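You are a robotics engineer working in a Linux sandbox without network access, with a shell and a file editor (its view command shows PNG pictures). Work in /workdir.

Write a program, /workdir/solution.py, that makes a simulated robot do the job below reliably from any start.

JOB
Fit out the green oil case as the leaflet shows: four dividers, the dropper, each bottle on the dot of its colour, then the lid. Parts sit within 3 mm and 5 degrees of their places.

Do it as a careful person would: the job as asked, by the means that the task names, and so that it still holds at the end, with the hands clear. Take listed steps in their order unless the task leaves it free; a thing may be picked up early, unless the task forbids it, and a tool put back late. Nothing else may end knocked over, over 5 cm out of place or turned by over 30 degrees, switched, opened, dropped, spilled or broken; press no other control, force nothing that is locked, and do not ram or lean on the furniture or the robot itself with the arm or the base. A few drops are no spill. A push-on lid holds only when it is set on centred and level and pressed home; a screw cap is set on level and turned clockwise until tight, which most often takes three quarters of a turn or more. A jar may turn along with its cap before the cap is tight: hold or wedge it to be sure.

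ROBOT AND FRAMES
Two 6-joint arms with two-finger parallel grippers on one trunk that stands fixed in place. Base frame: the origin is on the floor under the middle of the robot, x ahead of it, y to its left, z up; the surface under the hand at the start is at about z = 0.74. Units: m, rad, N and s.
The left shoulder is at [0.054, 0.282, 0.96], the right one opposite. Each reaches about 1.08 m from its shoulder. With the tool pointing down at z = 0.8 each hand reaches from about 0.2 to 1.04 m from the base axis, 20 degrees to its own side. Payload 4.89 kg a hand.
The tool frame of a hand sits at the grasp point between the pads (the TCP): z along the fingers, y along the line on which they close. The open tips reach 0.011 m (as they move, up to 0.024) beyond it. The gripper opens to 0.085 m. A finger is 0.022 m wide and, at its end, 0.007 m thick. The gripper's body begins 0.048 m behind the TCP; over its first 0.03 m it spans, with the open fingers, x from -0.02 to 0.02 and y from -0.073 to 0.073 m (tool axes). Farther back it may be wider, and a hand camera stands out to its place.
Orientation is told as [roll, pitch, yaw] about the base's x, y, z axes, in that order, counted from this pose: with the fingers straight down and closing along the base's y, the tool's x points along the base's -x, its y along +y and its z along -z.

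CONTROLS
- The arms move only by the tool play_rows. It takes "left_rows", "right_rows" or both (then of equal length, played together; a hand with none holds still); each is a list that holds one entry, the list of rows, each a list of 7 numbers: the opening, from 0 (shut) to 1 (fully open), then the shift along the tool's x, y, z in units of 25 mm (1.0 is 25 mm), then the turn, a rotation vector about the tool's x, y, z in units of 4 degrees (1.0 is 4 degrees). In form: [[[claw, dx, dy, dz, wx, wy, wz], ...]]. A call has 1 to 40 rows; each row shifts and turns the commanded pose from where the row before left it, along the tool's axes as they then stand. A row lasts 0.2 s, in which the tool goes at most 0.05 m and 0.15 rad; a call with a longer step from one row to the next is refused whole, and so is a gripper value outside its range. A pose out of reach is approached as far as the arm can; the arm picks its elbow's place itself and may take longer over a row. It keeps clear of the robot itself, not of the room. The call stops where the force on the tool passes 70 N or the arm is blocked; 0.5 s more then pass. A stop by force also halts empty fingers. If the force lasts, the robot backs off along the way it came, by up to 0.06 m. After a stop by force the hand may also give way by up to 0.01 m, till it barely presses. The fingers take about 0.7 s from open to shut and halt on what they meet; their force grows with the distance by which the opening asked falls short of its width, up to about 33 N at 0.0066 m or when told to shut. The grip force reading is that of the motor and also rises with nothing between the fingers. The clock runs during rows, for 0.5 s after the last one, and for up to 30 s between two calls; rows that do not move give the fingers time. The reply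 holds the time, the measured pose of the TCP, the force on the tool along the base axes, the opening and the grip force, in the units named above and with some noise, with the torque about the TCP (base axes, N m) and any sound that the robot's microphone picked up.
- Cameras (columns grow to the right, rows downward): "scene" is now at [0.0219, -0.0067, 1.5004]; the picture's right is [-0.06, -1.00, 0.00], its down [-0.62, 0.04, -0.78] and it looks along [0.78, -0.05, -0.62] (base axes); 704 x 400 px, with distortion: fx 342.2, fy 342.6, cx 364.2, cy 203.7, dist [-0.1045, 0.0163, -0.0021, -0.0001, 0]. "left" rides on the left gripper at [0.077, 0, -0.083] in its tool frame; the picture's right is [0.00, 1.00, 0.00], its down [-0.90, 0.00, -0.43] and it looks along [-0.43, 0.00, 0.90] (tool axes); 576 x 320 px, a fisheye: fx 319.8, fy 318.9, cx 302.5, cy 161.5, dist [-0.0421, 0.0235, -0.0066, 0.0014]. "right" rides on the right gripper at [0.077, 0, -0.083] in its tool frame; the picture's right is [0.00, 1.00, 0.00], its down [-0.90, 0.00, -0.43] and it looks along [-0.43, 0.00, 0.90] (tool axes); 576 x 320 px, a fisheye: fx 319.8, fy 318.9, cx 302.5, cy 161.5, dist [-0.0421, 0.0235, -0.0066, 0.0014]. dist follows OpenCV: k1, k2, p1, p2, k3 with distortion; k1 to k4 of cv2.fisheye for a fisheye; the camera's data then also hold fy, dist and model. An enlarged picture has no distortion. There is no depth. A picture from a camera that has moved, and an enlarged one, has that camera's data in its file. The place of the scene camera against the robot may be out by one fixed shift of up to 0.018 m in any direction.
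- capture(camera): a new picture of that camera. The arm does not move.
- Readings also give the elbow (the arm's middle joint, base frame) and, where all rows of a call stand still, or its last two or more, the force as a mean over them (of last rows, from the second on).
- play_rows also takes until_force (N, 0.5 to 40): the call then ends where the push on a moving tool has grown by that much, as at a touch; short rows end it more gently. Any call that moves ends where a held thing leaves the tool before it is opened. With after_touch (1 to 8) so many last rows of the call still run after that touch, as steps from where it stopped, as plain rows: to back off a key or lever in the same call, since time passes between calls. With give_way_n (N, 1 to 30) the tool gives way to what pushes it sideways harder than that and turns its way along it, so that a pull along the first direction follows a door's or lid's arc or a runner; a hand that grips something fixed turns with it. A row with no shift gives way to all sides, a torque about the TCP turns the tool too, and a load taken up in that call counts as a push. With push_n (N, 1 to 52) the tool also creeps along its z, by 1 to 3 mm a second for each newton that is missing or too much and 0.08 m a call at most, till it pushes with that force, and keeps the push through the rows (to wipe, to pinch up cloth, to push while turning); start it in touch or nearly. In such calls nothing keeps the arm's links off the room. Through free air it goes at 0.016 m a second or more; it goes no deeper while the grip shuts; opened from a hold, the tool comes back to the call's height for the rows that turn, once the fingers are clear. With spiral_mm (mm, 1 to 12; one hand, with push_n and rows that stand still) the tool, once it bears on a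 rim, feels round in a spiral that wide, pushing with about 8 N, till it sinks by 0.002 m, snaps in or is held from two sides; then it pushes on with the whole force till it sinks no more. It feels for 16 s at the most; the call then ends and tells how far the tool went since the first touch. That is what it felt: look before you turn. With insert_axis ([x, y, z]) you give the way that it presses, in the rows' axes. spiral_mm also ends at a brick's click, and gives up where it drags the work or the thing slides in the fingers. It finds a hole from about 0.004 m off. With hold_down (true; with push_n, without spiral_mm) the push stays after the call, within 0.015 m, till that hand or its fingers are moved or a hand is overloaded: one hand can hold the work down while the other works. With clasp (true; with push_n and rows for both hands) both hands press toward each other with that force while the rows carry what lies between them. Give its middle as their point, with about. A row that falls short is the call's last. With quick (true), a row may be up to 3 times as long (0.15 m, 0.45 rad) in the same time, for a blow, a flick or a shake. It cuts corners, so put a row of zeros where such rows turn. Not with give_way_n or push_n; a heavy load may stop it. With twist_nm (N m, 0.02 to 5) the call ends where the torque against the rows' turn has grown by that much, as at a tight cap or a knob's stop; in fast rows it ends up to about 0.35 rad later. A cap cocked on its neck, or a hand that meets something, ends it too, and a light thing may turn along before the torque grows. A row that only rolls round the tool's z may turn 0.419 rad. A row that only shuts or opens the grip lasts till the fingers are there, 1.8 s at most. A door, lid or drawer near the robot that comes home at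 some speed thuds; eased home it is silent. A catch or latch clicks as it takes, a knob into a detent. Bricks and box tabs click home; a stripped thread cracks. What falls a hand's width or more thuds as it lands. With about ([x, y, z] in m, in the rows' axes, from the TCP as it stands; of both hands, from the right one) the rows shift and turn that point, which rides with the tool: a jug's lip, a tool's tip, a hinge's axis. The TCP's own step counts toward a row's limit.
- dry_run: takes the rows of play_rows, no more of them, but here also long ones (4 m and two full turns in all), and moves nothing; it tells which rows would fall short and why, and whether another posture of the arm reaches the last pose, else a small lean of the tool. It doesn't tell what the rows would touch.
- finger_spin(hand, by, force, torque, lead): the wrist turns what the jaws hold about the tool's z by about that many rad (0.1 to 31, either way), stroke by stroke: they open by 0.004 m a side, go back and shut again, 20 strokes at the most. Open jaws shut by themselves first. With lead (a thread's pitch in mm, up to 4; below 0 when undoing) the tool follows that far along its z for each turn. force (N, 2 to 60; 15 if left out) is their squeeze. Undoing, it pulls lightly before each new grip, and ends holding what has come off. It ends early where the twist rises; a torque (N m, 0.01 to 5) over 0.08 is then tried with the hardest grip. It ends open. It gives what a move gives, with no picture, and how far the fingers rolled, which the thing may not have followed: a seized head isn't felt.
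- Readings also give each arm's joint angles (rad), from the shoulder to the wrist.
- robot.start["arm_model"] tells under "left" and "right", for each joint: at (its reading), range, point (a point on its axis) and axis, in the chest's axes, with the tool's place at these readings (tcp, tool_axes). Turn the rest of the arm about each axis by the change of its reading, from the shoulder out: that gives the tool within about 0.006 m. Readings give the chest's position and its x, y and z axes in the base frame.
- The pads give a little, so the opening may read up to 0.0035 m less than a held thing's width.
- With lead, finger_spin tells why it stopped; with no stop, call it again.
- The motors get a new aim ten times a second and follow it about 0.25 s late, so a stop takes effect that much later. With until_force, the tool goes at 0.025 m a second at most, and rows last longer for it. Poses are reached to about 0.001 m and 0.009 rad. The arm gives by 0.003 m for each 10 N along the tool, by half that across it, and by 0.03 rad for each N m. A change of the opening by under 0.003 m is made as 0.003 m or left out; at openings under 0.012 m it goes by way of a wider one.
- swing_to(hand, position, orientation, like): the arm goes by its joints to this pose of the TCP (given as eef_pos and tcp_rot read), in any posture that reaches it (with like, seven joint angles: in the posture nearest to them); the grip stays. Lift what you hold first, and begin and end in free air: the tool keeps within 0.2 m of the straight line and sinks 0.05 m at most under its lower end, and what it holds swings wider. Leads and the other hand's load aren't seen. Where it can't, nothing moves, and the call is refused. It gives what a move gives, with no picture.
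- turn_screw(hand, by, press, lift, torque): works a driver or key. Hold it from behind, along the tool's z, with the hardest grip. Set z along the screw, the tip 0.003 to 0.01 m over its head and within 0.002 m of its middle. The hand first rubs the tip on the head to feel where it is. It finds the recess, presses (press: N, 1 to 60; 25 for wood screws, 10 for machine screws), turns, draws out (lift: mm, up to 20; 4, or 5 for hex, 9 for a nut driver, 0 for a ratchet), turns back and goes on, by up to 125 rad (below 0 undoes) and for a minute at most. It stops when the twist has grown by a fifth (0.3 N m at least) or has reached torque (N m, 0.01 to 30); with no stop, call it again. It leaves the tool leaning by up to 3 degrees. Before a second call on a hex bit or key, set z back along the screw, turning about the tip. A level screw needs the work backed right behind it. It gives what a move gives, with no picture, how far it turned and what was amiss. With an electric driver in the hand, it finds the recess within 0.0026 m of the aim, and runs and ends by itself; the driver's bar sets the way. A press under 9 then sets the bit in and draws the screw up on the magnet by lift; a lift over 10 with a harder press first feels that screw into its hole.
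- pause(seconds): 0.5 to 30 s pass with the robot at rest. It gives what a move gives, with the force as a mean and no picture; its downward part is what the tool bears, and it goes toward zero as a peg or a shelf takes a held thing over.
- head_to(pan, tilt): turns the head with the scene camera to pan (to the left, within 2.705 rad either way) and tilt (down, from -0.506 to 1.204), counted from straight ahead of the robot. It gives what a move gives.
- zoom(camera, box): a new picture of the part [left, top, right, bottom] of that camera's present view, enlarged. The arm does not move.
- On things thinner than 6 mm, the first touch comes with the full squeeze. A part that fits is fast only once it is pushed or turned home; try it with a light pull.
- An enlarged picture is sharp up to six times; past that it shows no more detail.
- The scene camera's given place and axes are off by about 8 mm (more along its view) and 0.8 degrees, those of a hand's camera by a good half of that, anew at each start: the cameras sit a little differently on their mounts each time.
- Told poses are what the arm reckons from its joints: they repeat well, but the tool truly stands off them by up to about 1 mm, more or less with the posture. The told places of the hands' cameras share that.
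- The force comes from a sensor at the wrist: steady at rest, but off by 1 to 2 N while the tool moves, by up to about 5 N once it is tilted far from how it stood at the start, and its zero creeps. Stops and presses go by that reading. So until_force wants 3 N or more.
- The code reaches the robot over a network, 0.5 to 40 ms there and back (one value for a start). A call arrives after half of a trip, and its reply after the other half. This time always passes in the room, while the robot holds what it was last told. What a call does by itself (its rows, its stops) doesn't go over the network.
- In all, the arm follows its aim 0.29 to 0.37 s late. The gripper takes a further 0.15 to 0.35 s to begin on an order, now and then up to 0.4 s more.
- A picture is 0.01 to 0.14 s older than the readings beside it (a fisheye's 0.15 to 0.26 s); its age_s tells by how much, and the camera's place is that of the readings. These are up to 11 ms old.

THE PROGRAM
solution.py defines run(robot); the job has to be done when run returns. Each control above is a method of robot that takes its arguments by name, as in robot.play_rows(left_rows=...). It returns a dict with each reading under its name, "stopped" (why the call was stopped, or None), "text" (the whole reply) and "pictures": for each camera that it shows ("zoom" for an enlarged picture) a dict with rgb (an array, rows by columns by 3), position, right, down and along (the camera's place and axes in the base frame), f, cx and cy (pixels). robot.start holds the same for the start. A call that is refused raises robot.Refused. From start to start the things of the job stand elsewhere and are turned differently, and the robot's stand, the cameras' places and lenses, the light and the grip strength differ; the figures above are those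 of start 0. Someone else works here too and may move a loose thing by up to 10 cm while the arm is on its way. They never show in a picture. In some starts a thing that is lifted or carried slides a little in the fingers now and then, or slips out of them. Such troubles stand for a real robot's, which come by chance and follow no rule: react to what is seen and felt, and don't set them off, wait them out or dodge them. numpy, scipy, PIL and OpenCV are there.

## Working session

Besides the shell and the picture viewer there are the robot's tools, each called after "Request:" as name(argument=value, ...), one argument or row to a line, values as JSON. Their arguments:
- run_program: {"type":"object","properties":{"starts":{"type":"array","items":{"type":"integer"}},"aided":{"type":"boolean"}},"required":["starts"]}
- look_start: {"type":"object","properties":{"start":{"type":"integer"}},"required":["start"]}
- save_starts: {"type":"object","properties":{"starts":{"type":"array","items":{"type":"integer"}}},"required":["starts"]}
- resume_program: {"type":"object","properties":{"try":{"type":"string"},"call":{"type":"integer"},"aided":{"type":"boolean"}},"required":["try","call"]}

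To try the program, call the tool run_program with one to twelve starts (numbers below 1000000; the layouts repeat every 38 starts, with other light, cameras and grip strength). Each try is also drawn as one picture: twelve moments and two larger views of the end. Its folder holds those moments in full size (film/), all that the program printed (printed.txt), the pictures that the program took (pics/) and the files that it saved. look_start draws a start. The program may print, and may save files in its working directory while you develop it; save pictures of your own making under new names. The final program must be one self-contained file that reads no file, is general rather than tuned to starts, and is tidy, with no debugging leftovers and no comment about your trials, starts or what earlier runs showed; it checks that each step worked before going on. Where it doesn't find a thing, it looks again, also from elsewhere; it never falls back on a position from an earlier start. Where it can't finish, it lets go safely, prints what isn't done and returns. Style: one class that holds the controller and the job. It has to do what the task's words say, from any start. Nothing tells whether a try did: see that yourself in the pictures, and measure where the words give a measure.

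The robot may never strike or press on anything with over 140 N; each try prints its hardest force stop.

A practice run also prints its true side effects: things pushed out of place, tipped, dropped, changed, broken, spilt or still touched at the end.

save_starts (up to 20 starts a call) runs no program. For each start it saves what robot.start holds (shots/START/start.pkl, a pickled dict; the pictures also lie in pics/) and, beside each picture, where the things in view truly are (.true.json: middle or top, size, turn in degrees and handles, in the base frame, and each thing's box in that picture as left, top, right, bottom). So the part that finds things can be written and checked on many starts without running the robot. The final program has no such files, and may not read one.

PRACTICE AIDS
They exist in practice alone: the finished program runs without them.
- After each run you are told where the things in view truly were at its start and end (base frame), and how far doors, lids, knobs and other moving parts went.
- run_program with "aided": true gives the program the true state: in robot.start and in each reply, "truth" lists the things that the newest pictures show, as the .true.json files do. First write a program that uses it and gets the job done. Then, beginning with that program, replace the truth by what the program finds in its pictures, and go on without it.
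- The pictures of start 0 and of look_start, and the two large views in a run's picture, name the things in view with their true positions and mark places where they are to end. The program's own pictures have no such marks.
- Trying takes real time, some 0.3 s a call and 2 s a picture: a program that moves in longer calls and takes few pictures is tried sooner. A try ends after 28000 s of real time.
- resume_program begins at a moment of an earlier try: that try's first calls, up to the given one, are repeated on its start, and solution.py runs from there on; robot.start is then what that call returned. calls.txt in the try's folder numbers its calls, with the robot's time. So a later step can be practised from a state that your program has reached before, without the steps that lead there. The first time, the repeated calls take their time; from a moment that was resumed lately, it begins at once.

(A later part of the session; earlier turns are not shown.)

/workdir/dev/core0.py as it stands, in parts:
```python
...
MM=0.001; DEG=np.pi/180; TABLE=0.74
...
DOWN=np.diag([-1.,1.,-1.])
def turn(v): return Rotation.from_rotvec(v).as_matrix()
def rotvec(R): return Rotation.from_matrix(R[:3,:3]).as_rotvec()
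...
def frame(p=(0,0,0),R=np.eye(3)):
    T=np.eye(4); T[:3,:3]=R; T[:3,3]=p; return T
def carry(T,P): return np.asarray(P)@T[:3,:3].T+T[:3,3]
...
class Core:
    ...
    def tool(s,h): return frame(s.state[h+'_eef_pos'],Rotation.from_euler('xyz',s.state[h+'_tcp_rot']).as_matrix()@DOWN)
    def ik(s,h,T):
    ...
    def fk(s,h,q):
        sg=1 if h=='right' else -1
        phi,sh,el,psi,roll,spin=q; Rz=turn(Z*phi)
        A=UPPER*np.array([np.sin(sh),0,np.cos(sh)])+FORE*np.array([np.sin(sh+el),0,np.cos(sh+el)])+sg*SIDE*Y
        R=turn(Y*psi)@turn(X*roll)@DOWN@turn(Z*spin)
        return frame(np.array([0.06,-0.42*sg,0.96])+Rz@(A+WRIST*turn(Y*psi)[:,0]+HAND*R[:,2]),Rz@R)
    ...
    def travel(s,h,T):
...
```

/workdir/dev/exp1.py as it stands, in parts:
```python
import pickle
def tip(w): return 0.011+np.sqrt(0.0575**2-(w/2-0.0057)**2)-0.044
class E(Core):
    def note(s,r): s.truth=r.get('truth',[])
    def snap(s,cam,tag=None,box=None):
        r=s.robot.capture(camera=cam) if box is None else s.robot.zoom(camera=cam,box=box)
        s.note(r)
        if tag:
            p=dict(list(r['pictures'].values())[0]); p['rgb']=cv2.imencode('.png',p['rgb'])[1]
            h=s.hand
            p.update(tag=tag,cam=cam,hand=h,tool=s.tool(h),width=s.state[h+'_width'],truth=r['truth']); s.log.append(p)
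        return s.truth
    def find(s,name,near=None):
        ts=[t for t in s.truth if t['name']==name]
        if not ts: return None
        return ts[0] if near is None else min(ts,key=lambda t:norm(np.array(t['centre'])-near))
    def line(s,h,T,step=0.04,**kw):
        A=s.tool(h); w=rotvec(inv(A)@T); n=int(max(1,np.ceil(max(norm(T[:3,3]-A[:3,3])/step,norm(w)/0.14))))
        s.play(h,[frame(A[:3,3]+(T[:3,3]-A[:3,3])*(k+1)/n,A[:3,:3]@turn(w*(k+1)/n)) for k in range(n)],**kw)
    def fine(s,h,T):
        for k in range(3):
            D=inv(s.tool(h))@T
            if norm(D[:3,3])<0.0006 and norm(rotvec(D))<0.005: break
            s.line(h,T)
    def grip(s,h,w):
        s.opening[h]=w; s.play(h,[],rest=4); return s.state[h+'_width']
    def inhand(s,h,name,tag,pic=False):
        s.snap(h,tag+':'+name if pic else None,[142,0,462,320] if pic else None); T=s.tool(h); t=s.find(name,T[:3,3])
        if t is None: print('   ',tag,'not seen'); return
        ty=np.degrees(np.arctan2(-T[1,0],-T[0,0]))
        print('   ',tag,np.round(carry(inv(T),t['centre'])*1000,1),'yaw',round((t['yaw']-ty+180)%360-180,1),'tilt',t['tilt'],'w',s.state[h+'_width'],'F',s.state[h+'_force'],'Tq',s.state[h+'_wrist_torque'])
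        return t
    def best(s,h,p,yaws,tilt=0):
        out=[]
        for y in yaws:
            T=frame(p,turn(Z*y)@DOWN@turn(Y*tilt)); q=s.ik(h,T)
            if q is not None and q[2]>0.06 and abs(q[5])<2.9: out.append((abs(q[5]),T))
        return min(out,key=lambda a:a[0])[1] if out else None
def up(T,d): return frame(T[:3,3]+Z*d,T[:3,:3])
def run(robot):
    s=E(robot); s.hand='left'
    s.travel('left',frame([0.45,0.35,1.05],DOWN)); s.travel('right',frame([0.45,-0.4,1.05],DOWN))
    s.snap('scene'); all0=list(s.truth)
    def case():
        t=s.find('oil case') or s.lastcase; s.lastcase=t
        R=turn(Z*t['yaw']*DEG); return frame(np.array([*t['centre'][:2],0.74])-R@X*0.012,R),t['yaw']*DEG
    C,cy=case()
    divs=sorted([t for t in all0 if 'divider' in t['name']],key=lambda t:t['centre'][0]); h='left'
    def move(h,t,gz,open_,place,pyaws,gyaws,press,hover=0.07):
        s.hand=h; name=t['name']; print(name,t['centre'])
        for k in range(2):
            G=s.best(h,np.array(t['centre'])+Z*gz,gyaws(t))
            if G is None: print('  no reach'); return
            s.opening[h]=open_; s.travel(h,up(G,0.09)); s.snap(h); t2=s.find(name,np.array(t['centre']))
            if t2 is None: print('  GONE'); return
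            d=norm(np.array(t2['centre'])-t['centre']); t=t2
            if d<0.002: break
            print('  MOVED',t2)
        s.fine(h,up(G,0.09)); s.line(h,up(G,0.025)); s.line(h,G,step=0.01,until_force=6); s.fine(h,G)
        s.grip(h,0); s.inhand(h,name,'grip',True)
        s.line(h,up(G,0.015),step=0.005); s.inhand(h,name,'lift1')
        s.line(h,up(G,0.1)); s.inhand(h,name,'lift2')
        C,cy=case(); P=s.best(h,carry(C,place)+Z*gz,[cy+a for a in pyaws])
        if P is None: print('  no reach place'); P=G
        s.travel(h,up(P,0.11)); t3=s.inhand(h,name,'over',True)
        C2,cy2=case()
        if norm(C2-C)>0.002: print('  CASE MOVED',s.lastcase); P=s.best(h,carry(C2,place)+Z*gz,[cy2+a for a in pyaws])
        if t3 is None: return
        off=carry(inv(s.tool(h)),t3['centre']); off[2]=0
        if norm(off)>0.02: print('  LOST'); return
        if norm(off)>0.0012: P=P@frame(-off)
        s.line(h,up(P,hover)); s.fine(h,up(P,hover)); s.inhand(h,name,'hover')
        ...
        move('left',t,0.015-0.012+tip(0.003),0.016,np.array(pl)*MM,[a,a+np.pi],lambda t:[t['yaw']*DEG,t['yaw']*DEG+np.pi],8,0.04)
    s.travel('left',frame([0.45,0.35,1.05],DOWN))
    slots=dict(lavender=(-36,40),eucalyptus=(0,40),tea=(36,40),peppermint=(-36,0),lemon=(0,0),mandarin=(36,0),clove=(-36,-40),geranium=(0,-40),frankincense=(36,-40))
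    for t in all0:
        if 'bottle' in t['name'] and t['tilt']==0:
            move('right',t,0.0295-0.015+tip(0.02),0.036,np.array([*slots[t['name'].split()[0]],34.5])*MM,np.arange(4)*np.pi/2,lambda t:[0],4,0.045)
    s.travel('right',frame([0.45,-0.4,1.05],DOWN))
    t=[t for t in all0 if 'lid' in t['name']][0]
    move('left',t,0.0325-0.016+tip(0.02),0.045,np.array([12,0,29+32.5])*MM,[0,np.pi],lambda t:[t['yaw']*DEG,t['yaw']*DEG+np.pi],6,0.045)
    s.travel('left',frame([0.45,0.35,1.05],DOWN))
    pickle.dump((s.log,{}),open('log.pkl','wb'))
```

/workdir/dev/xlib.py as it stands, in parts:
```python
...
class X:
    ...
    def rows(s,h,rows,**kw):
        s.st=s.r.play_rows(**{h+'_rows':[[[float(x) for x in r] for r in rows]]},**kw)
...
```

View /workdir/runs/008_start19/film.png

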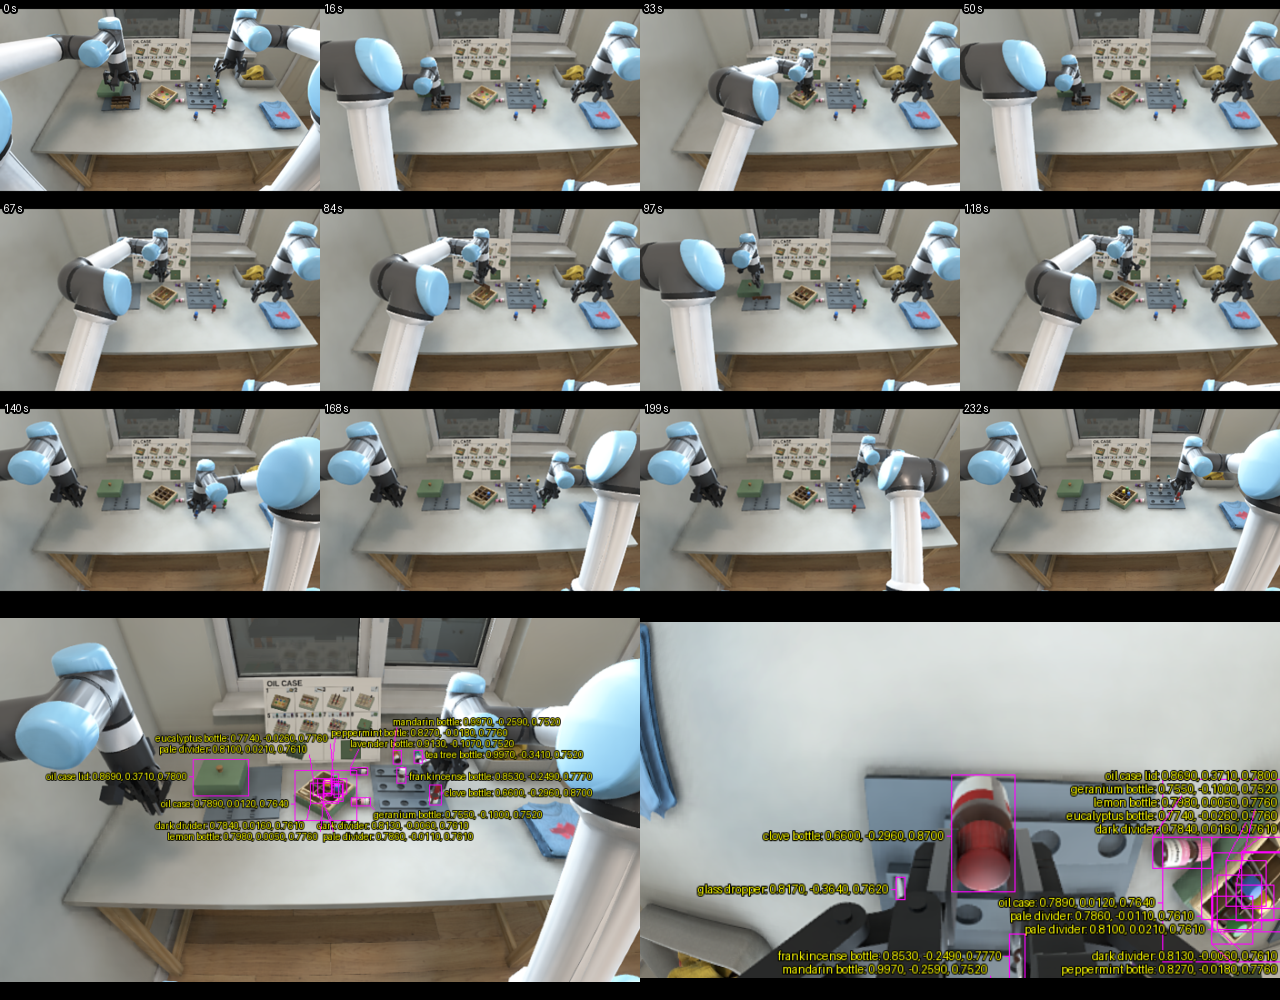

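```bash
cd /workdir && python - <<'EOF'
s=open('dev/exp1.py').read()
s=s.replace("import pickle\n","import pickle\n_f=open('log.txt','w')\ndef print(*a): _f.write(' '.join(map(str,a))+'\\n'); _f.flush()\n",1)
s=s.replace("T=frame(p,turn(Z*y)@DOWN@turn(Y*tilt)); q=s.ik(h,T)\n            if q is not None and","T=frame(p,turn(Z*y)@DOWN@turn(Y*tilt)); q=s.ik(h,T)\n            if q is not None and s.ik(h,up(T,0.11)) is not None and")
s=s.replace("""    divs=sorted(""","""    if DRAG:
        h='left'; opts=[]
        for p,a in (((-56,0,31),np.pi/2),((0,61.7,31),0),((0,-61.7,31),0)):
            G=s.best(h,carry(C,np.array(p)*MM)+Z*tip(0.007),[cy+a,cy+a+np.pi])
            if G is not None: opts.append(G)
        if opts:
            G=min(opts,key=lambda G:G[0,3]); s.opening[h]=0.022; s.travel(h,up(G,0.1)); s.fine(h,up(G,0.1)); s.line(h,up(G,0.02)); s.line(h,G,step=0.01,until_force=6); print('wall',s.grip(h,0))
            d=np.array([0.72,0.0,0])-C[:3,3]; d[2]=0
            G2=frame(G[:3,3]+d,G[:3,:3]); s.line(h,G2,step=0.01); print('drag',d,s.state[h+'_force'],s.state[h+'_wrist_torque'])
            s.grip(h,0.02); s.line(h,up(G2,0.1)); s.snap(h); C,cy=case(); print(s.lastcase)
    divs=sorted(""")
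s=s.replace("def run(robot):","DRAG=True\ndef run(robot):")
s=s.replace("print('  no reach place'); P=G","print('  no reach place'); s.line(h,G,step=0.02); s.grip(h,0.04); s.line(h,up(G,0.1)); return")
s=s.replace("np.array([12,0,29+32.5])","np.array([12,0,29+32.5])")
open('dev/exp1.py','w').write(s)
EOF
cat dev/core0.py dev/exp1.py > solution.py && python -c "import ast;ast.parse(open('solution.py').read())"; rm -f log.txt
```

```text
(no output)
```

Request:
run_program(
  starts=[1,3,13,18,21,25],
  aided=true,
)

```text
start 1: the program ran to its end; ended at 433 s after 314 calls; force stops 0; side effects: none; picture: runs/009_start1/film.png
truly, at the start (base frame, m): oil case middle [0.814, -0.043, 0.764], turned 91.0 degrees; pale divider middle [0.727, 0.199, 0.763], turned -94.0 degrees; dark divider middle [0.781, 0.195, 0.763], turned -94.0 degrees; pale divider middle [0.7, 0.201, 0.763], turned -94.0 degrees; dark divider middle [0.754, 0.197, 0.763], turned -94.0 degrees; glass dropper middle [0.961, -0.35, 0.748], turned 6.0 degrees; lavender bottle middle [0.96, -0.237, 0.77], turned 173.0 degrees; eucalyptus bottle middle [0.609, -0.253, 0.77], turned -112.0 degrees; tea tree bottle middle [0.942, -0.432, 0.777], turned -79.0 degrees; peppermint bottle middle [0.691, -0.383, 0.777], turned -154.0 degrees; lemon bottle middle [0.895, -0.186, 0.77], turned 116.0 degrees; mandarin bottle middle [0.848, -0.292, 0.777], turned 72.0 degrees; clove bottle middle [0.708, -0.171, 0.752], turned 180.0 degrees; geranium bottle middle [0.848, -0.372, 0.777], turned -44.0 degrees; frankincense bottle middle [0.893, -0.408, 0.777], turned 95.0 degrees; oil case lid middle [0.886, 0.269, 0.78], turned 90.0 degrees
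truly, at the end (base frame, m): oil case middle [0.719, 0.011, 0.764], turned 90.0 degrees; glass dropper middle [0.961, -0.35, 0.748], turned 6.0 degrees; lavender bottle middle [0.96, -0.237, 0.77], turned 173.0 degrees; clove bottle middle [0.708, -0.171, 0.752], turned 180.0 degrees; oil case lid middle [0.719, 0.011, 0.802], turned -90.0 degrees

start 3: the program ran to its end; ended at 372 s after 277 calls; force stops 0; side effects: none; picture: runs/009_start3/film.png
truly, at the start (base frame, m): oil case middle [0.785, -0.039, 0.764], turned 114.0 degrees; pale divider middle [0.739, 0.247, 0.763], turned -90.0 degrees; dark divider middle [0.793, 0.247, 0.763], turned -90.0 degrees; pale divider middle [0.712, 0.247, 0.763], turned -90.0 degrees; dark divider middle [0.766, 0.247, 0.763], turned -90.0 degrees; glass dropper middle [0.822, -0.325, 0.764], turned -23.0 degrees; lavender bottle middle [0.793, -0.17, 0.752], turned 0.0 degrees; eucalyptus bottle middle [0.692, -0.241, 0.777], turned 121.0 degrees; tea tree bottle middle [0.91, -0.154, 0.752], turned -179.0 degrees; peppermint bottle middle [0.738, -0.454, 0.77], turned -163.0 degrees; lemon bottle middle [0.938, -0.439, 0.777], turned -115.0 degrees; mandarin bottle middle [0.928, -0.283, 0.777], turned -57.0 degrees; clove bottle middle [0.582, -0.218, 0.77], turned 63.0 degrees; geranium bottle middle [0.852, -0.186, 0.77], turned -68.0 degrees; frankincense bottle middle [0.992, -0.315, 0.753], turned -90.0 degrees; oil case lid middle [0.934, 0.274, 0.78], turned -93.0 degrees
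truly, at the end (base frame, m): oil case middle [0.715, 0.008, 0.764], turned 114.0 degrees; glass dropper middle [0.822, -0.325, 0.764], turned -23.0 degrees; lavender bottle middle [0.793, -0.17, 0.752], turned 0.0 degrees; tea tree bottle middle [0.91, -0.154, 0.752], turned -179.0 degrees; frankincense bottle middle [0.992, -0.315, 0.753], turned -90.0 degrees; oil case lid middle [0.716, 0.008, 0.802], turned 114.0 degrees

start 13: the program ran to its end; ended at 318 s after 229 calls; force stops 0; side effects: none; picture: runs/009_start13/film.png
truly, at the start (base frame, m): oil case middle [0.847, -0.013, 0.764], turned -10.0 degrees; pale divider middle [0.724, 0.291, 0.763], turned -100.0 degrees; dark divider middle [0.777, 0.282, 0.763], turned -100.0 degrees; pale divider middle [0.697, 0.296, 0.763], turned -100.0 degrees; dark divider middle [0.75, 0.287, 0.763], turned -100.0 degrees; glass dropper middle [0.758, -0.33, 0.756], turned 160.0 degrees; lavender bottle middle [0.815, -0.305, 0.777], turned -115.0 degrees; eucalyptus bottle middle [0.7, -0.103, 0.753], turned 178.0 degrees; tea tree bottle middle [0.805, -0.137, 0.77], turned 149.0 degrees; peppermint bottle middle [0.636, -0.194, 0.752], turned -92.0 degrees; lemon bottle middle [1.002, -0.216, 0.752], turned -94.0 degrees; mandarin bottle middle [0.815, -0.185, 0.777], turned -100.0 degrees; clove bottle middle [0.655, -0.27, 0.752], turned -89.0 degrees; geranium bottle middle [0.928, -0.168, 0.777], turned 61.0 degrees; frankincense bottle middle [0.9, -0.377, 0.777], turned -34.0 degrees; oil case lid middle [0.872, 0.264, 0.78], turned -100.0 degrees
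truly, at the end (base frame, m): oil case middle [0.732, 0.0, 0.764], turned -10.0 degrees; glass dropper middle [0.758, -0.33, 0.756], turned 160.0 degrees; eucalyptus bottle middle [0.7, -0.103, 0.753], turned 178.0 degrees; peppermint bottle middle [0.636, -0.194, 0.752], turned -92.0 degrees; lemon bottle middle [1.002, -0.216, 0.752], turned -94.0 degrees; clove bottle middle [0.655, -0.27, 0.752], turned -89.0 degrees; geranium bottle middle [0.928, -0.168, 0.777], turned 61.0 degrees; oil case lid middle [0.736, 0.0, 0.808], turned 169.0 degrees; folded blue t-shirt middle [0.615, -0.71, 0.771], turned -89.0 degrees

start 18: the program ran to its end; ended at 325 s after 250 calls; force stops 0; side effects: none; picture: runs/009_start18/film.png
truly, at the start (base frame, m): oil case middle [0.81, 0.007, 0.764], turned -90.0 degrees; pale divider middle [0.725, 0.285, 0.763], turned -89.0 degrees; dark divider middle [0.779, 0.286, 0.763], turned -89.0 degrees; pale divider middle [0.698, 0.284, 0.763], turned -89.0 degrees; dark divider middle [0.752, 0.285, 0.763], turned -89.0 degrees; glass dropper middle [0.864, -0.186, 0.756], turned -8.0 degrees; lavender bottle middle [0.849, -0.32, 0.777], turned 116.0 degrees; eucalyptus bottle middle [0.734, -0.108, 0.752], turned -4.0 degrees; tea tree bottle middle [0.936, -0.382, 0.777], turned -59.0 degrees; peppermint bottle middle [0.726, -0.436, 0.752], turned -3.0 degrees; lemon bottle middle [0.771, -0.304, 0.777], turned 84.0 degrees; mandarin bottle middle [0.815, -0.185, 0.777], turned -100.0 degrees; clove bottle middle [0.63, -0.299, 0.77], turned 51.0 degrees; geranium bottle middle [0.993, -0.261, 0.752], turned 87.0 degrees; frankincense bottle middle [0.929, -0.137, 0.77], turned -172.0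 degrees; oil case lid middle [0.88, 0.353, 0.78], turned -74.0 degrees
truly, at the end (base frame, m): oil case middle [0.724, -0.011, 0.764], turned -90.0 degrees; glass dropper middle [0.864, -0.186, 0.756], turned -8.0 degrees; eucalyptus bottle middle [0.727, -0.119, 0.752], turned 28.0 degrees; peppermint bottle middle [0.726, -0.436, 0.752], turned -3.0 degrees; geranium bottle middle [0.993, -0.261, 0.752], turned 87.0 degrees; frankincense bottle middle [0.929, -0.137, 0.77], turned -172.0 degrees; oil case lid middle [0.724, -0.011, 0.802], turned -90.0 degrees; folded blue t-shirt middle [0.615, -0.71, 0.771], turned -89.0 degrees

start 21: the program ran to its end; ended at 337 s after 250 calls; force stops 0; side effects: none; picture: runs/009_start21/film.png
truly, at the start (base frame, m): oil case middle [0.834, -0.001, 0.764], turned 89.0 degrees; pale divider middle [0.725, 0.291, 0.763], turned -99.0 degrees; dark divider middle [0.778, 0.283, 0.763], turned -99.0 degrees; pale divider middle [0.698, 0.295, 0.763], turned -99.0 degrees; dark divider middle [0.751, 0.287, 0.763], turned -99.0 degrees; glass dropper middle [0.787, -0.086, 0.748], turned -102.0 degrees; lavender bottle middle [0.978, -0.337, 0.752], turned 92.0 degrees; eucalyptus bottle middle [0.649, -0.24, 0.753], turned 91.0 degrees; tea tree bottle middle [0.778, -0.314, 0.777], turned -113.0 degrees; peppermint bottle middle [0.741, -0.367, 0.777], turned -3.0 degrees; lemon bottle middle [0.988, -0.384, 0.752], turned -88.0 degrees; mandarin bottle middle [0.862, -0.303, 0.777], turned -109.0 degrees; clove bottle middle [0.583, -0.312, 0.77], turned -130.0 degrees; geranium bottle middle [0.915, -0.096, 0.753], turned 172.0 degrees; frankincense bottle middle [0.862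, -0.194, 0.777], turned 89.0 degrees; oil case lid middle [0.874, 0.268, 0.78], turned -99.0 degrees
truly, at the end (base frame, m): oil case middle [0.72, 0.012, 0.764], turned 89.0 degrees; glass dropper middle [0.787, -0.086, 0.748], turned -102.0 degrees; lavender bottle middle [0.978, -0.337, 0.752], turned 92.0 degrees; eucalyptus bottle middle [0.649, -0.24, 0.753], turned 91.0 degrees; lemon bottle middle [0.988, -0.384, 0.752], turned -88.0 degrees; geranium bottle middle [0.915, -0.096, 0.753], turned 172.0 degrees; oil case lid middle [0.72, 0.012, 0.802], turned 89.0 degrees; folded blue t-shirt middle [0.615, -0.71, 0.771], turned -89.0 degrees

start 25: the program ran to its end; ended at 415 s after 328 calls; force stops 0; side effects: none; picture: runs/009_start25/film.png
truly, at the start (base frame, m): oil case middle [0.819, 0.0, 0.764], turned -127.0 degrees; pale divider middle [0.727, 0.271, 0.763], turned -92.0 degrees; dark divider middle [0.781, 0.27, 0.763], turned -92.0 degrees; pale divider middle [0.7, 0.272, 0.763], turned -92.0 degrees; dark divider middle [0.754, 0.271, 0.763], turned -92.0 degrees; glass dropper middle [0.859, -0.165, 0.757], turned 32.0 degrees; lavender bottle middle [0.815, -0.305, 0.777], turned -115.0 degrees; eucalyptus bottle middle [0.672, -0.226, 0.77], turned -133.0 degrees; tea tree bottle middle [0.94, -0.378, 0.777], turned -147.0 degrees; peppermint bottle middle [0.721, -0.376, 0.777], turned -43.0 degrees; lemon bottle middle [0.895, -0.305, 0.777], turned -73.0 degrees; mandarin bottle middle [0.944, -0.165, 0.777], turned 148.0 degrees; clove bottle middle [0.583, -0.312, 0.77], turned -114.0 degrees; geranium bottle middle [0.935, -0.256, 0.777], turned -80.0 degrees; frankincense bottle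 middle [0.848, -0.404, 0.77], turned 7.0 degrees; oil case lid middle [0.919, 0.359, 0.779], turned 50.0 degrees
truly, at the end (base frame, m): oil case middle [0.713, -0.009, 0.764], turned -127.0 degrees; glass dropper middle [0.859, -0.165, 0.757], turned 32.0 degrees; mandarin bottle middle [0.944, -0.165, 0.777], turned 148.0 degrees; oil case lid middle [0.714, -0.009, 0.802], turned 53.0 degrees; folded blue t-shirt middle [0.615, -0.71, 0.771], turned -89.0 degrees
```

```bash
cd /workdir && cat > dev/an1.py <<'EOF'
import sys,re,numpy as np
for f in sys.argv[1:]:
    print('==',f); cur=None; g=None
    for l in open(f+'/log.txt'):
        l=l.rstrip()
        if l.startswith('STOP'): continue
        m=re.match(r'\s+(grip|lift1|lift2|over|hover) \[(.*?)\] yaw (\S+) tilt (\S+) w (\S+)',l)
        if m:
            v=np.array(m[2].split(),float); y=float(m[3]); t=float(m[4])
            if m[1]=='grip': g=(v,y,t)
            elif np.abs(v-g[0]).max()>1.6 or abs(t-g[2])>1.5 or abs(y-g[1])>2: print('   SLIP',cur,m[1],g,'->',v,y,t,m[5]); g=(v,y,t)
        elif l[0]!=' ':
            cur=l
            if l.startswith(('wall','drag')): print(l)
        elif l.startswith('  end'):
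            v=np.array(re.search(r'\[(.*?)\]',l)[1].split(),float)
            if np.abs(v).max()>2.2 or 'lid' in cur: print('  ',cur,l)
        elif l.startswith('  down') and 'lid' not in cur: pass
        else: print('  ',cur[:12],l[:260])
EOF
python dev/an1.py runs/009_start*
```

```text
== runs/009_start1
wall 0.0072
drag [-0.09420943  0.05499817  0.        ] [0.7, -1.5, -0.1] [0.0, 0.0, -0.24]
   pale divider   MOVED {'name': 'pale divider', 'centre': [0.694, 0.221, 0.763], 'size': [0.11, 0.003, 0.03], 'yaw': -98.0, 'tilt': 0, 'foot_top_z': [0.748, 0.778]}
   SLIP pale divider [0.7, 0.201, 0.763] lift1 (array([ 0.1, -0.1, 27.5]), 179.6, 0.0) -> [-0.1 -0.1 27.4] -179.9 1.0 0.0029
   SLIP pale divider [0.7, 0.201, 0.763] over (array([-0.1, -0.1, 27.4]), -179.9, 1.0) -> [ 0.  -0.2 27.3] 179.9 0.0 0.0029
   pale divider   MOVED {'name': 'pale divider', 'centre': [0.721, 0.218, 0.763], 'size': [0.11, 0.003, 0.03], 'yaw': -98.0, 'tilt': 0, 'foot_top_z': [0.748, 0.778]}
   dark divider   MOVED {'name': 'dark divider', 'centre': [0.748, 0.214, 0.763], 'size': [0.122, 0.003, 0.03], 'yaw': -98.0, 'tilt': 0, 'foot_top_z': [0.748, 0.778]}
   SLIP dark divider [0.754, 0.197, 0.763] lift2 (array([ 0.4,  0.1, 27.4]), 179.9, 1.0) -> [ 0.   0.3 27.2] -179.7 1.0 0.0029
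   SLIP dark divider [0.754, 0.197, 0.763] over (array([ 0. ,  0.3, 27.2]), -179.7, 1.0) -> [ 0.1 -0.  27.9] 179.9 0.0 0.0029
   dark divider   MOVED {'name': 'dark divider', 'centre': [0.774, 0.211, 0.763], 'size': [0.122, 0.003, 0.03], 'yaw': -98.0, 'tilt': 0, 'foot_top_z': [0.748, 0.778]}
   SLIP dark divider [0.781, 0.195, 0.763] over (array([ 0.3,  0.2, 27.3]), -179.9, 0.0) -> [ 0.9 -0.2 26.8] 179.5 0.0 0.0029
   SLIP dark divider [0.781, 0.195, 0.763] hover (array([ 0.9, -0.2, 26.8]), 179.5, 0.0) -> [ 0.8 -0.2 27.4] -180.0 0.0 0.0029
   lavender bot   no reach
   SLIP frankincense bottle [0.893, -0.408, 0.777] over (array([-0.3, -0.4, 37.6]), 94.6, 1.0) -> [ 0.3  0.4 38.4] 98.1 0.0 0.0197
   SLIP frankincense bottle [0.893, -0.408, 0.777] hover (array([ 0.3,  0.4, 38.4]), 98.1, 0.0) -> [ 0.5  0.7 41.3] 100.1 1.0 0.0191
   oil case lid   MOVED {'name': 'oil case lid', 'centre': [0.884, 0.277, 0.78], 'size': [0.153, 0.141, 0.065], 'yaw': 87.0, 'tilt': 0, 'foot_top_z': [0.748, 0.813]}
   oil case lid   down [-0.1  0.1  0.2] [-0.5, 0.5, 1.7] row 10 (left hand): the force on the tool changed by as much as was asked; the commanded pose now lies on the row's line, as far along as the tool got
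   oil case lid   press [-0.4  0.1 -1.1] [0.1, -0.3, -0.2] False
   oil case lid   press [-0.2 -0.2 -3.4] [-5.5, 2.9, 23.0] False
   oil case lid [0.886, 0.269, 0.78]   end [0.  0.  0.5] -180 0 [0.719, 0.011, 0.764] 90.0
== runs/009_start13
wall 0.0072
drag [-0.11518231  0.01091622  0.        ] [-0.3, 0.0, -0.3] [-0.05, -0.04, -0.01]
   SLIP pale divider [0.697, 0.296, 0.763] lift1 (array([ 0.5,  0.1, 27.2]), 179.7, 0.0) -> [ 0.4 -0.2 27.4] -179.9 0.0 0.0028
   SLIP pale divider [0.697, 0.296, 0.763] over (array([ 0.4, -0.2, 27.4]), -179.9, 0.0) -> [ 0.5  0.  27. ] 179.9 1.0 0.0028
   SLIP pale divider [0.697, 0.296, 0.763] hover (array([ 0.5,  0. , 27. ]), 179.9, 1.0) -> [ 0.2  0.5 26.8] -179.6 0.0 0.0028
   SLIP pale divider [0.724, 0.291, 0.763] lift1 (array([ 0.1,  0.3, 27.5]), -179.8, 0.0) -> [ 0.1  0.3 28. ] 179.7 0.0 0.0028
   SLIP pale divider [0.724, 0.291, 0.763] lift2 (array([ 0.1,  0.3, 28. ]), 179.7, 0.0) -> [-0.3 -0.4 27.3] -179.8 0.0 0.0028
   SLIP dark divider [0.75, 0.287, 0.763] lift1 (array([-0.2,  0. , 27. ]), -179.7, 0.0) -> [-0.1 -0.4 26.3] 179.8 0.0 0.0028
   SLIP dark divider [0.75, 0.287, 0.763] lift2 (array([-0.1, -0.4, 26.3]), 179.8, 0.0) -> [-0.2  0.5 27. ] -179.7 1.0 0.0028
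   SLIP dark divider [0.75, 0.287, 0.763] over (array([-0.2,  0.5, 27. ]), -179.7, 1.0) -> [ 1.  -0.1 26.2] 180.0 1.0 0.0028
   SLIP dark divider [0.777, 0.282, 0.763] lift2 (array([-0.2, -0.1, 27.8]), -180.0, 0.0) -> [-0.2 -0.2 27.8] 180.0 1.0 0.0028
   SLIP dark divider [0.777, 0.282, 0.763] hover (array([-0.2, -0.2, 27.8]), 180.0, 1.0) -> [ 0.8  0.1 27.2] -179.9 0.0 0.0028
   geranium bot   no reach
   SLIP oil case lid [0.872, 0.264, 0.78] over (array([-1. ,  0.2, 41.1]), 180.0, 0.0) -> [ 0.   0.7 42.9] 177.9 0.0 0.022
   oil case lid   down [ 0.3  0.  12.9] [-0.5, 0.3, 1.1]  row 9 (left hand): the force on the tool changed by as much as was asked; the commanded pose now lies on the row's line, as far along as the tool got
   oil case lid   press [ 1.3 -0.3  6.5] [0.4, 1.4, 17.0] False
   oil case lid   press [ 1.3 -0.3  6.3] [-7.2, 5.5, 44.0] False
   oil case lid [0.872, 0.264, 0.78]   end [3.9 0.7 6.5] 179 4 [0.732, 0.0, 0.764] -10.0
== runs/009_start18
wall 0.0068
drag [-0.09  -0.019  0.   ] [-0.5, 0.6, 0.0] [-0.06, 0.0, 0.01]
   frankincense   no reach
   oil case lid   down [ 0.9 -0.1  0.9] [-0.7, 0.5, -0.7] row 10 (left hand): the force on the tool changed by as much as was asked; the commanded pose now lies on the row's line, as far along as the tool got
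   oil case lid   press [ 0.7 -0.2  0.6] [-1.4, 0.5, 1.4] False
   oil case lid   press [ 0.6 -0.4 -0.9] [-6.9, 3.3, 26.4] False
   oil case lid [0.88, 0.353, 0.78]   end [0.  0.  0.5] 0 0 [0.724, -0.011, 0.764] -90.0
== runs/009_start21
wall 0.0068
drag [-0.11379057  0.01299817  0.        ] [0.1, -0.4, -0.3] [0.03, 0.07, -0.02]
   SLIP pale divider [0.698, 0.295, 0.763] lift2 (array([-0.5,  0.3, 27.5]), 179.9, 0.0) -> [-0.9  0.2 27.6] -179.6 0.0 0.0029
   SLIP pale divider [0.698, 0.295, 0.763] over (array([-0.9,  0.2, 27.6]), -179.6, 0.0) -> [-0.4 -0.4 27.5] 179.7 0.0 0.0029
   SLIP pale divider [0.698, 0.295, 0.763] hover (array([-0.4, -0.4, 27.5]), 179.7, 0.0) -> [-0.3 -0.4 27.3] -179.8 0.0 0.0029
   SLIP dark divider [0.751, 0.287, 0.763] lift1 (array([-0.9,  0.1, 27.2]), -179.7, 0.0) -> [-0.8  0.1 26.8] 179.8 0.0 0.0029
   SLIP dark divider [0.751, 0.287, 0.763] over (array([-0.8,  0.1, 26.8]), 179.8, 0.0) -> [-1.5  0.5 27. ] -179.9 0.0 0.0029
   SLIP dark divider [0.778, 0.283, 0.763] lift2 (array([ 0.5,  0.6, 26.5]), 179.7, 0.0) -> [ 0.6 -0.3 26.1] -179.8 1.0 0.0029
   SLIP dark divider [0.778, 0.283, 0.763] hover (array([ 0.6, -0.3, 26.1]), -179.8, 1.0) -> [ 0.5  0.4 26.5] 179.9 0.0 0.0029
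   oil case lid   down [ 0.3  0.2 -0.6] [0.0, -0.3, -0.2] row 10 (left hand): the force on the tool changed by as much as was asked; the commanded pose now lies on the row's line, as far along as the tool got
   oil case lid   press [ 0.3  0.1 -0.7] [-0.5, -0.2, 0.7] False
   oil case lid   press [ 0.3 -0.2 -3.3] [-6.4, 3.1, 24.4] False
   oil case lid [0.874, 0.268, 0.78]   end [0.  0.  0.5] 0 0 [0.72, 0.012, 0.764] 89.0
== runs/009_start25
wall 0.007
drag [-0.10622178 -0.00958363  0.        ] [-0.6, -0.1, 0.7] [0.06, -0.13, -0.03]
   SLIP pale divider [0.7, 0.272, 0.763] lift1 (array([-0.2,  0. , 27.7]), -179.9, 0.0) -> [-0.3 -0.1 27.7] 180.0 1.0 0.003
   SLIP pale divider [0.7, 0.272, 0.763] hover (array([-0.3, -0.1, 27.7]), 180.0, 1.0) -> [-0.5  0.  27.4] -179.9 0.0 0.003
   SLIP pale divider [0.727, 0.271, 0.763] lift2 (array([ 0.1, -0.3, 27.9]), 180.0, 0.0) -> [-0.4 -0.3 27.3] -179.9 0.0 0.003
   SLIP dark divider [0.754, 0.271, 0.763] lift1 (array([-0.9,  0.5, 26.8]), -179.7, 0.0) -> [-0.7  0.4 26.7] 179.8 1.0 0.003
   SLIP dark divider [0.754, 0.271, 0.763] lift2 (array([-0.7,  0.4, 26.7]), 179.8, 1.0) -> [-0.9  0.5 27.2] -179.7 0.0 0.003
   SLIP dark divider [0.781, 0.27, 0.763] hover (array([-0.2,  0.3, 27.5]), 180.0, 0.0) -> [ 0.  -0.5 27.3] -180.0 0.0 0.003
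   mandarin bot   no reach
   oil case lid   down [ 0.4 -0.2  0.8] [-0.6, 0.3, 1.4] row 10 (left hand): the force on the tool changed by as much as was asked; the commanded pose now lies on the row's line, as far along as the tool got
   oil case lid   press [ 0.2  0.  -0.2] [-0.4, -0.1, 0.0] False
   oil case lid   press [ 0.2 -0.4 -2.7] [-5.7, 3.4, 23.2] False
   oil case lid [0.919, 0.359, 0.779]   end [-0.6  0.8  0.5] -180 0 [0.713, -0.009, 0.764] -127.0
== runs/009_start3
wall 0.0073
drag [-0.06988084  0.04996255  0.        ] [0.5, -0.7, 0.2] [-0.01, 0.01, -0.07]
   oil case lid   down [ 0.7 -0.6  0.6] [-0.1, -0.4, 0.7] row 10 (left hand): the force on the tool changed by as much as was asked; the commanded pose now lies on the row's line, as far along as the tool got
   oil case lid   press [ 0.4 -1.2 -3.2] [0.0, -0.4, -0.1] False
   oil case lid   press [ 0.4 -1.1 -3.2] [-4.0, 0.2, 28.8] False
   oil case lid [0.934, 0.274, 0.78]   end [-0.4 -0.9  0.5] 0 0 [0.715, 0.008, 0.764] 114.0
```

```bash
cd /workdir && python - <<'EOF'
s=open('dev/exp1.py').read()
s=s[:s.index('DRAG=True')]
s+='''
def run(robot):
    s=E(robot); s.hand=h='right'
    s.travel('left',frame([0.45,0.35,1.05],DOWN)); s.travel('right',frame([0.45,-0.4,1.05],DOWN))
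    s.snap('scene'); all0=list(s.truth)
    s.travel(h,frame([0.6,-0.3,0.92],DOWN))
    first=True
    for pos in ([0.6,-0.3,0.92],):
      for yaw in (0,90,-90,150):
        for az in range(0,360,45):
          out=[]
          for tilt in (25,45,60,90):
            R=turn(np.array([-np.sin(az*DEG),np.cos(az*DEG),0])*-tilt*DEG)@turn(Z*yaw*DEG)@DOWN
            T=frame(pos,R); A=s.tool(h); q=s.ik(h,T)
            if q is None: out.append('noik'); continue
            a=s.ik(h,A); n=24; rows=[]
            for k in range(n):
                P=s.fk(h,a+(q-a)*(k+1)/n); D=inv(A)@P; rows.append([1,*(D[:3,3]/0.025),*(rotvec(D)/(4*DEG))]); A=P
            try: r=robot.dry_run(right_rows=[np.array(rows).tolist()])
            except robot.Refused as e: out.append('ref '+str(e)[:50]); continue
            if first: print(list(r.keys()),r['text'][:300]); first=False
            t=r['text']; out.append('ok' if 'short' not in t or 'no row' in t.lower() else str(np.round(q,2))+t[:170])
          print(yaw,az,out)
    # camera size
    for tilt,roll in ((65,0),(55,0),(75,0)):
        R=turn(Z*20*DEG)@turn(Y*-tilt*DEG)@DOWN; T=frame([0.53,-0.1,0.85],R); s.opening[h]=0.02
        s.travel(h,T); s.line(h,up(T,-0.09),step=0.01,until_force=5); A=s.tool(h)
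        F=np.array(s.state[h+'_force']); print('cam',tilt,'tcp z',A[2,3]-0.74,'cam z',carry(A,[0.077,0,-0.083])[2]-0.74,F,s.state[h+'_wrist_torque'],s.state['stopped'])
        s.line(h,T)
    s.travel(h,frame([0.6,-0.3,0.95],DOWN))
    def case():
        t=s.find('oil case') or s.lastcase; s.lastcase=t
        R=turn(Z*t['yaw']*DEG); return frame(np.array([*t['centre'][:2],0.74])-R@X*0.012,R),t['yaw']*DEG
    s.truth=all0; C,cy=case()
    for k,(p,a,w) in enumerate((((-56,0,30.5),np.pi/2,0.022),((0,61.7,30.5),0,0.022),((55.7,0,22),np.pi/2,0.016))):
        G=s.best(h,carry(C,np.array(p)*MM)+Z*tip(0.007),[cy+a,cy+a+np.pi])
        s.opening[h]=w; s.travel(h,up(G,0.1)); s.fine(h,up(G,0.1)); s.line(h,up(G,0.02)); s.line(h,G,step=0.01,until_force=6); print('wall',s.grip(h,0))
        s.inhand(h,'oil case','grip'); s.line(h,up(G,0.08),step=0.02); s.inhand(h,'oil case','lift',True)
        G2=frame(G[:3,3]+[-0.05,0,0],G[:3,:3]); s.line(h,up(G2,0.08)); s.inhand(h,'oil case','over')
        s.line(h,up(G2,0.015)); s.line(h,up(G2,-0.005),step=0.005,until_force=8,rest=0); print((s.tool(h)-G2)[:3,3])
        s.grip(h,0.02); s.line(h,up(G2,0.1)); s.snap(h); C,cy=case(); print(s.lastcase)
    t=[t for t in all0 if 'dropper' in t['name']][0]; ax=turn(Z*t['yaw']*DEG)@Y
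    for sg in (1,-1):
        G=s.best(h,np.array(t['centre'])+sg*ax*0.008+Z*(tip(0.016)-0.005),[t['yaw']*DEG+np.pi/2,t['yaw']*DEG-np.pi/2])
        s.opening[h]=0.03; s.travel(h,up(G,0.07)); s.snap(h,'drop',[142,0,462,320]); s.fine(h,up(G,0.07)); s.line(h,G,step=0.01,until_force=6); w=s.grip(h,0); print('dropper',sg,w)
        if w>0.0135: break
        s.grip(h,0.03); s.line(h,up(G,0.07))
    O=frame(t['centre'],turn(Z*(t['yaw']*DEG+(0 if sg==1 else np.pi)))); rel=inv(O)@G
    s.line(h,up(G,0.1)); s.inhand(h,'glass dropper','lift',True)
    P=C@frame([0.069,0,0.046])@rel; print(s.ik(h,P))
    s.travel(h,up(P,0.08)); s.fine(h,up(P,0.08)); s.inhand(h,'glass dropper','over',True); s.snap('scene','sc',[330,215,447,281]); s.line(h,up(P,0.015)); s.line(h,up(P,-0.005),step=0.005,until_force=4,rest=0); print((s.tool(h)-P)[:3,3])
    s.grip(h,0.024); s.line(h,up(P,0.08)); s.grip(h,0.085); s.snap(h,'done',[142,0,462,320]); t=s.find('glass dropper'); C,cy=case(); print(t,carry(inv(C),t['centre']))
    pickle.dump((s.log,{}),open('log.pkl','wb'))
'''
open('dev/exp2.py','w').write(s)
EOF
cat dev/core0.py dev/exp2.py > solution.py && python -c "import ast;ast.parse(open('solution.py').read())"
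```

```text
(no output)
```

Request:
run_program(
  starts=[19],
  aided=true,
)

```text
start 19: the program ran to its end; ended at 126 s after 210 calls; force stops 0; side effects: none; picture: runs/010_start19/film.png
truly, at the start (base frame, m): oil case middle [0.787, 0.012, 0.764], turned 142.0 degrees; pale divider middle [0.723, 0.279, 0.763], turned -87.0 degrees; dark divider middle [0.777, 0.282, 0.763], turned -87.0 degrees; pale divider middle [0.697, 0.278, 0.763], turned -87.0 degrees; dark divider middle [0.75, 0.281, 0.763], turned -87.0 degrees; glass dropper middle [0.817, -0.364, 0.762], turned -91.0 degrees; lavender bottle middle [0.913, -0.107, 0.752], turned 176.0 degrees; eucalyptus bottle middle [0.608, -0.178, 0.77], turned 93.0 degrees; tea tree bottle middle [0.997, -0.341, 0.752], turned -93.0 degrees; peppermint bottle middle [0.699, -0.373, 0.777], turned 65.0 degrees; lemon bottle middle [0.9, -0.377, 0.777], turned -147.0 degrees; mandarin bottle middle [0.997, -0.259, 0.752], turned 92.0 degrees; clove bottle middle [0.66, -0.296, 0.77], turned 54.0 degrees; geranium bottle middle [0.755, -0.1, 0.752], turned 1.0 degrees; frankincense bottle middle [0.853, -0.249, 0.777], turned -76.0 degrees; oil case lid middle [0.87, 0.371, 0.78], turned -91.0 degrees
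truly, at the end (base frame, m): oil case middle [0.635, 0.012, 0.764], turned 143.0 degrees; pale divider middle [0.723, 0.279, 0.763], turned -87.0 degrees; dark divider middle [0.777, 0.282, 0.763], turned -87.0 degrees; pale divider middle [0.697, 0.278, 0.763], turned -87.0 degrees; dark divider middle [0.75, 0.281, 0.763], turned -87.0 degrees; glass dropper middle [0.589, 0.046, 0.786], turned 143.0 degrees; lavender bottle middle [0.913, -0.107, 0.752], turned 176.0 degrees; eucalyptus bottle middle [0.608, -0.178, 0.77], turned 93.0 degrees; tea tree bottle middle [0.997, -0.341, 0.752], turned -93.0 degrees; peppermint bottle middle [0.699, -0.373, 0.777], turned 65.0 degrees; lemon bottle middle [0.9, -0.377, 0.777], turned -147.0 degrees; mandarin bottle middle [0.997, -0.259, 0.752], turned 92.0 degrees; clove bottle middle [0.66, -0.296, 0.77], turned 54.0 degrees; geranium bottle middle [0.754, -0.107, 0.753], turned 2.0 degrees; frankincense bottle middle [0.853, -0.249, 0.777], turned -76.0 degrees; oil case lid middle [0.87, 0.371, 0.78], turned -91.0 degrees
```

```bash
cd /workdir && cut -c1-420 runs/010_start19/log.txt | grep -v ^STOP
```

```text
['stopped', 'text', 'every row is in reach', 'truth', 'pictures'] every row is in reach
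0 0 ['ok', 'ok', 'ok', '[-0.05  0.95  2.33 -1.57  0.05 -0.  ]right hand would fall short: row 24 (row 24: joint 4 at its end (1 is at the shoulder); short by 0.014 m and 0.052 rad; no clear posture reaches the last pose from here; ']
0 45 ['ok', 'ok', 'ok', 'ok']
0 90 ['ok', 'ok', 'ok', 'ok']
0 135 ['ok', 'ok', 'ok', 'ok']
0 180 ['ok', 'ok', 'ok', 'ok']
0 225 ['ok', 'ok', 'ok', 'ok']
0 270 ['ok', 'ok', 'ok', "[ 0.38  0.84  1.35  1.57 -1.19  1.57]right hand would fall short: row 23, 24 (row 23: the arm would meet the robot's body; short by 0.012 m and 0.07 rad; no clear posture reaches the last pose from here; it "]
0 315 ['ok', 'ok', 'ok', 'ok']
90 0 ['ok', 'ok', 'ok', '[-0.05  0.95  2.33 -1.57  0.05 -1.57]right hand would fall short: row 24 (row 24: joint 4 at its end (1 is at the shoulder); short by 0.014 m and 0.07 rad; another posture of the arm reaches the last pose)']
90 45 ['ok', 'ok', 'ok', 'ok']
90 90 ['ok', 'ok', 'ok', 'ok']
90 135 ['ok', 'ok', 'ok', 'ok']
90 180 ['ok', 'ok', 'ok', 'ok']
90 225 ['ok', 'ok', 'ok', 'ok']
90 270 ['ok', 'ok', 'ok', 'ok']
90 315 ['ok', 'ok', 'ok', "[ 0.38  0.97  1.91 -1.57 -1.16 -2.36]right hand would fall short: row 22, 23, 24 (row 22: the arm would meet the robot's body; short by 0.015 m and 0.052 rad; no clear posture reaches the last pose from here"]
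-90 0 ['ok', 'ok', 'ok', '[-0.05  0.95  2.33 -1.57  0.05  1.57]right hand would fall short: row 24 (row 24: joint 4 at its end (1 is at the shoulder); short by 0.014 m and 0.07 rad; another posture of the arm reaches the last pose)']
-90 45 ['ok', 'ok', 'ok', 'ok']
-90 90 ['ok', 'ok', 'ok', 'ok']
-90 135 ['ok', 'ok', 'ok', 'ok']
-90 180 ['ok', 'ok', 'ok', 'ok']
-90 225 ['ok', 'ok', 'ok', 'ok']
-90 270 ['ok', 'ok', 'ok', 'ok']
-90 315 ['ok', 'ok', 'ok', "[ 0.38  0.97  1.91 -1.57 -1.16  0.79]right hand would fall short: row 22, 23, 24 (row 22: the arm would meet the robot's body; short by 0.017 m and 0.087 rad; no clear posture reaches the last pose from here"]
150 0 ['ok', 'ok', 'ok', '[-0.05  0.95  2.33 -1.57  0.05 -2.62]right hand would fall short: row 24 (row 24: joint 4 at its end (1 is at the shoulder); short by 0.014 m and 0.087 rad; another posture of the arm reaches the last pose)']
150 45 ['ok', 'ok', 'ok', 'ok']
150 90 ['ok', 'ok', 'ok', 'ok']
150 135 ['ok', 'ok', 'ok', 'ok']
150 180 ['ok', 'ok', 'ok', 'ok']
150 225 ['ok', 'ok', 'ok', 'ok']
150 270 ['ok', 'ok', 'ok', 'ok']
150 315 ['ok', 'ok', 'ok', "[ 0.38  0.97  1.91 -1.57 -1.16  2.88]right hand would fall short: row 24 (row 24: the arm would meet the robot's body; short by 0.018 m and 0.157 rad; no clear posture reaches the last pose from here; it doe"]
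cam 65 tcp z 0.04359999999999997 cam z 0.009048560844214792 [-2.1  0.9  3.4] [-0.15, 0.25, -0.13] stopped in row 9 (right hand): the force on the tool changed by as much as was asked; the commanded pose now lies on the row's line, as far along as the tool got
cam 55 tcp z 0.022800000000000042 cam z 0.007548746764665104 [-1.5  0.9  3.9] [-0.13, 0.17, -0.07] stopped in row 12 (right hand): the force on the tool changed by as much as was asked; the commanded pose now lies on the row's line, as far along as the tool got
cam 75 tcp z 0.06600000000000006 cam z 0.013705609985211309 [-2.2  0.9  3.5] [-0.13, 0.32, -0.11] stopped in row 6 (right hand): the force on the tool changed by as much as was asked; the commanded pose now lies on the row's line, as far along as the tool got
wall 0.0067
    grip [ 0.5 67.8 31.1] yaw 90.3 tilt 0 w 0.0067 F [0.1, 0.4, 0.0] Tq [0.0, -0.09, 0.0]
    lift [ 1.2 67.8 31.5] yaw 89.8 tilt 1 w 0.0067 F [0.2, 0.0, -2.3] Tq [-0.08, -0.11, 0.0]
    over [ 1.  68.1 31.8] yaw 89.8 tilt 1 w 0.0067 F [0.4, 0.1, -2.1] Tq [-0.09, -0.06, -0.01]
[0.00031527 0.00056498 0.0111421 ]
{'name': 'oil case', 'centre': [0.731, 0.011, 0.774], 'size': [0.153, 0.141, 0.048], 'yaw': 143.0, 'tilt': 8, 'foot_top_z': [0.74, 0.809]}
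wall 0.0122
    grip [12.6 63.9 21.3] yaw -179.9 tilt 8 w 0.0122 F [-0.3, 0.4, 0.1] Tq [0.01, 0.04, 0.06]
    lift [12.1 65.2 21.2] yaw -179.8 tilt 8 w 0.0122 F [0.0, 0.0, -2.7] Tq [-0.12, 0.06, -0.02]
    over [11.7 64.3 21.6] yaw 179.7 tilt 7 w 0.0122 F [0.3, 0.1, -1.4] Tq [-0.1, 0.07, -0.01]
[ 0.00064836 -0.00020241 -0.0031579 ]
{'name': 'oil case', 'centre': [0.685, 0.012, 0.764], 'size': [0.153, 0.141, 0.048], 'yaw': 143.0, 'tilt': 0, 'foot_top_z': [0.74, 0.788]}
wall 0.0067
    grip [  0.2 -43.5  22.8] yaw 90.3 tilt 0 w 0.0067 F [0.3, -0.1, 0.1] Tq [0.07, -0.1, 0.02]
    lift [ -0.1 -43.9  23.6] yaw 89.9 tilt 1 w 0.0067 F [0.3, 0.2, -2.7] Tq [0.0, 0.11, -0.01]
    over [ -0.  -43.9  23.3] yaw 90.0 tilt 1 w 0.0067 F [0.7, 0.2, -2.0] Tq [0.03, 0.15, 0.0]
[0.00090037 0.00010068 0.0006421 ]
{'name': 'oil case', 'centre': [0.635, 0.012, 0.764], 'size': [0.153, 0.141, 0.048], 'yaw': 143.0, 'tilt': 0, 'foot_top_z': [0.74, 0.788]}
dropper 1 0.016
    lift [ 7.6 -0.1 18.6] yaw -90.4 tilt 1 w 0.016 F [0.0, 0.1, -0.4] Tq [-0.01, 0.0, 0.0]
[ 0.5264707   0.69839239  1.52500407 -0.          0.          2.74303885]
    over [ 7.5  0.4 18.5] yaw -89.7 tilt 0 w 0.016 F [0.1, 0.1, -0.5] Tq [-0.02, -0.01, 0.0]
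[-6.32557421e-05 -1.14372239e-04 -7.53981585e-04]
{'name': 'glass dropper', 'centre': [0.589, 0.046, 0.786], 'size': [0.016, 0.092, 0.016], 'yaw': 143.0, 'tilt': 0, 'foot_top_z': [0.778, 0.794]} [0.06919894 0.00052988 0.046     ]
```

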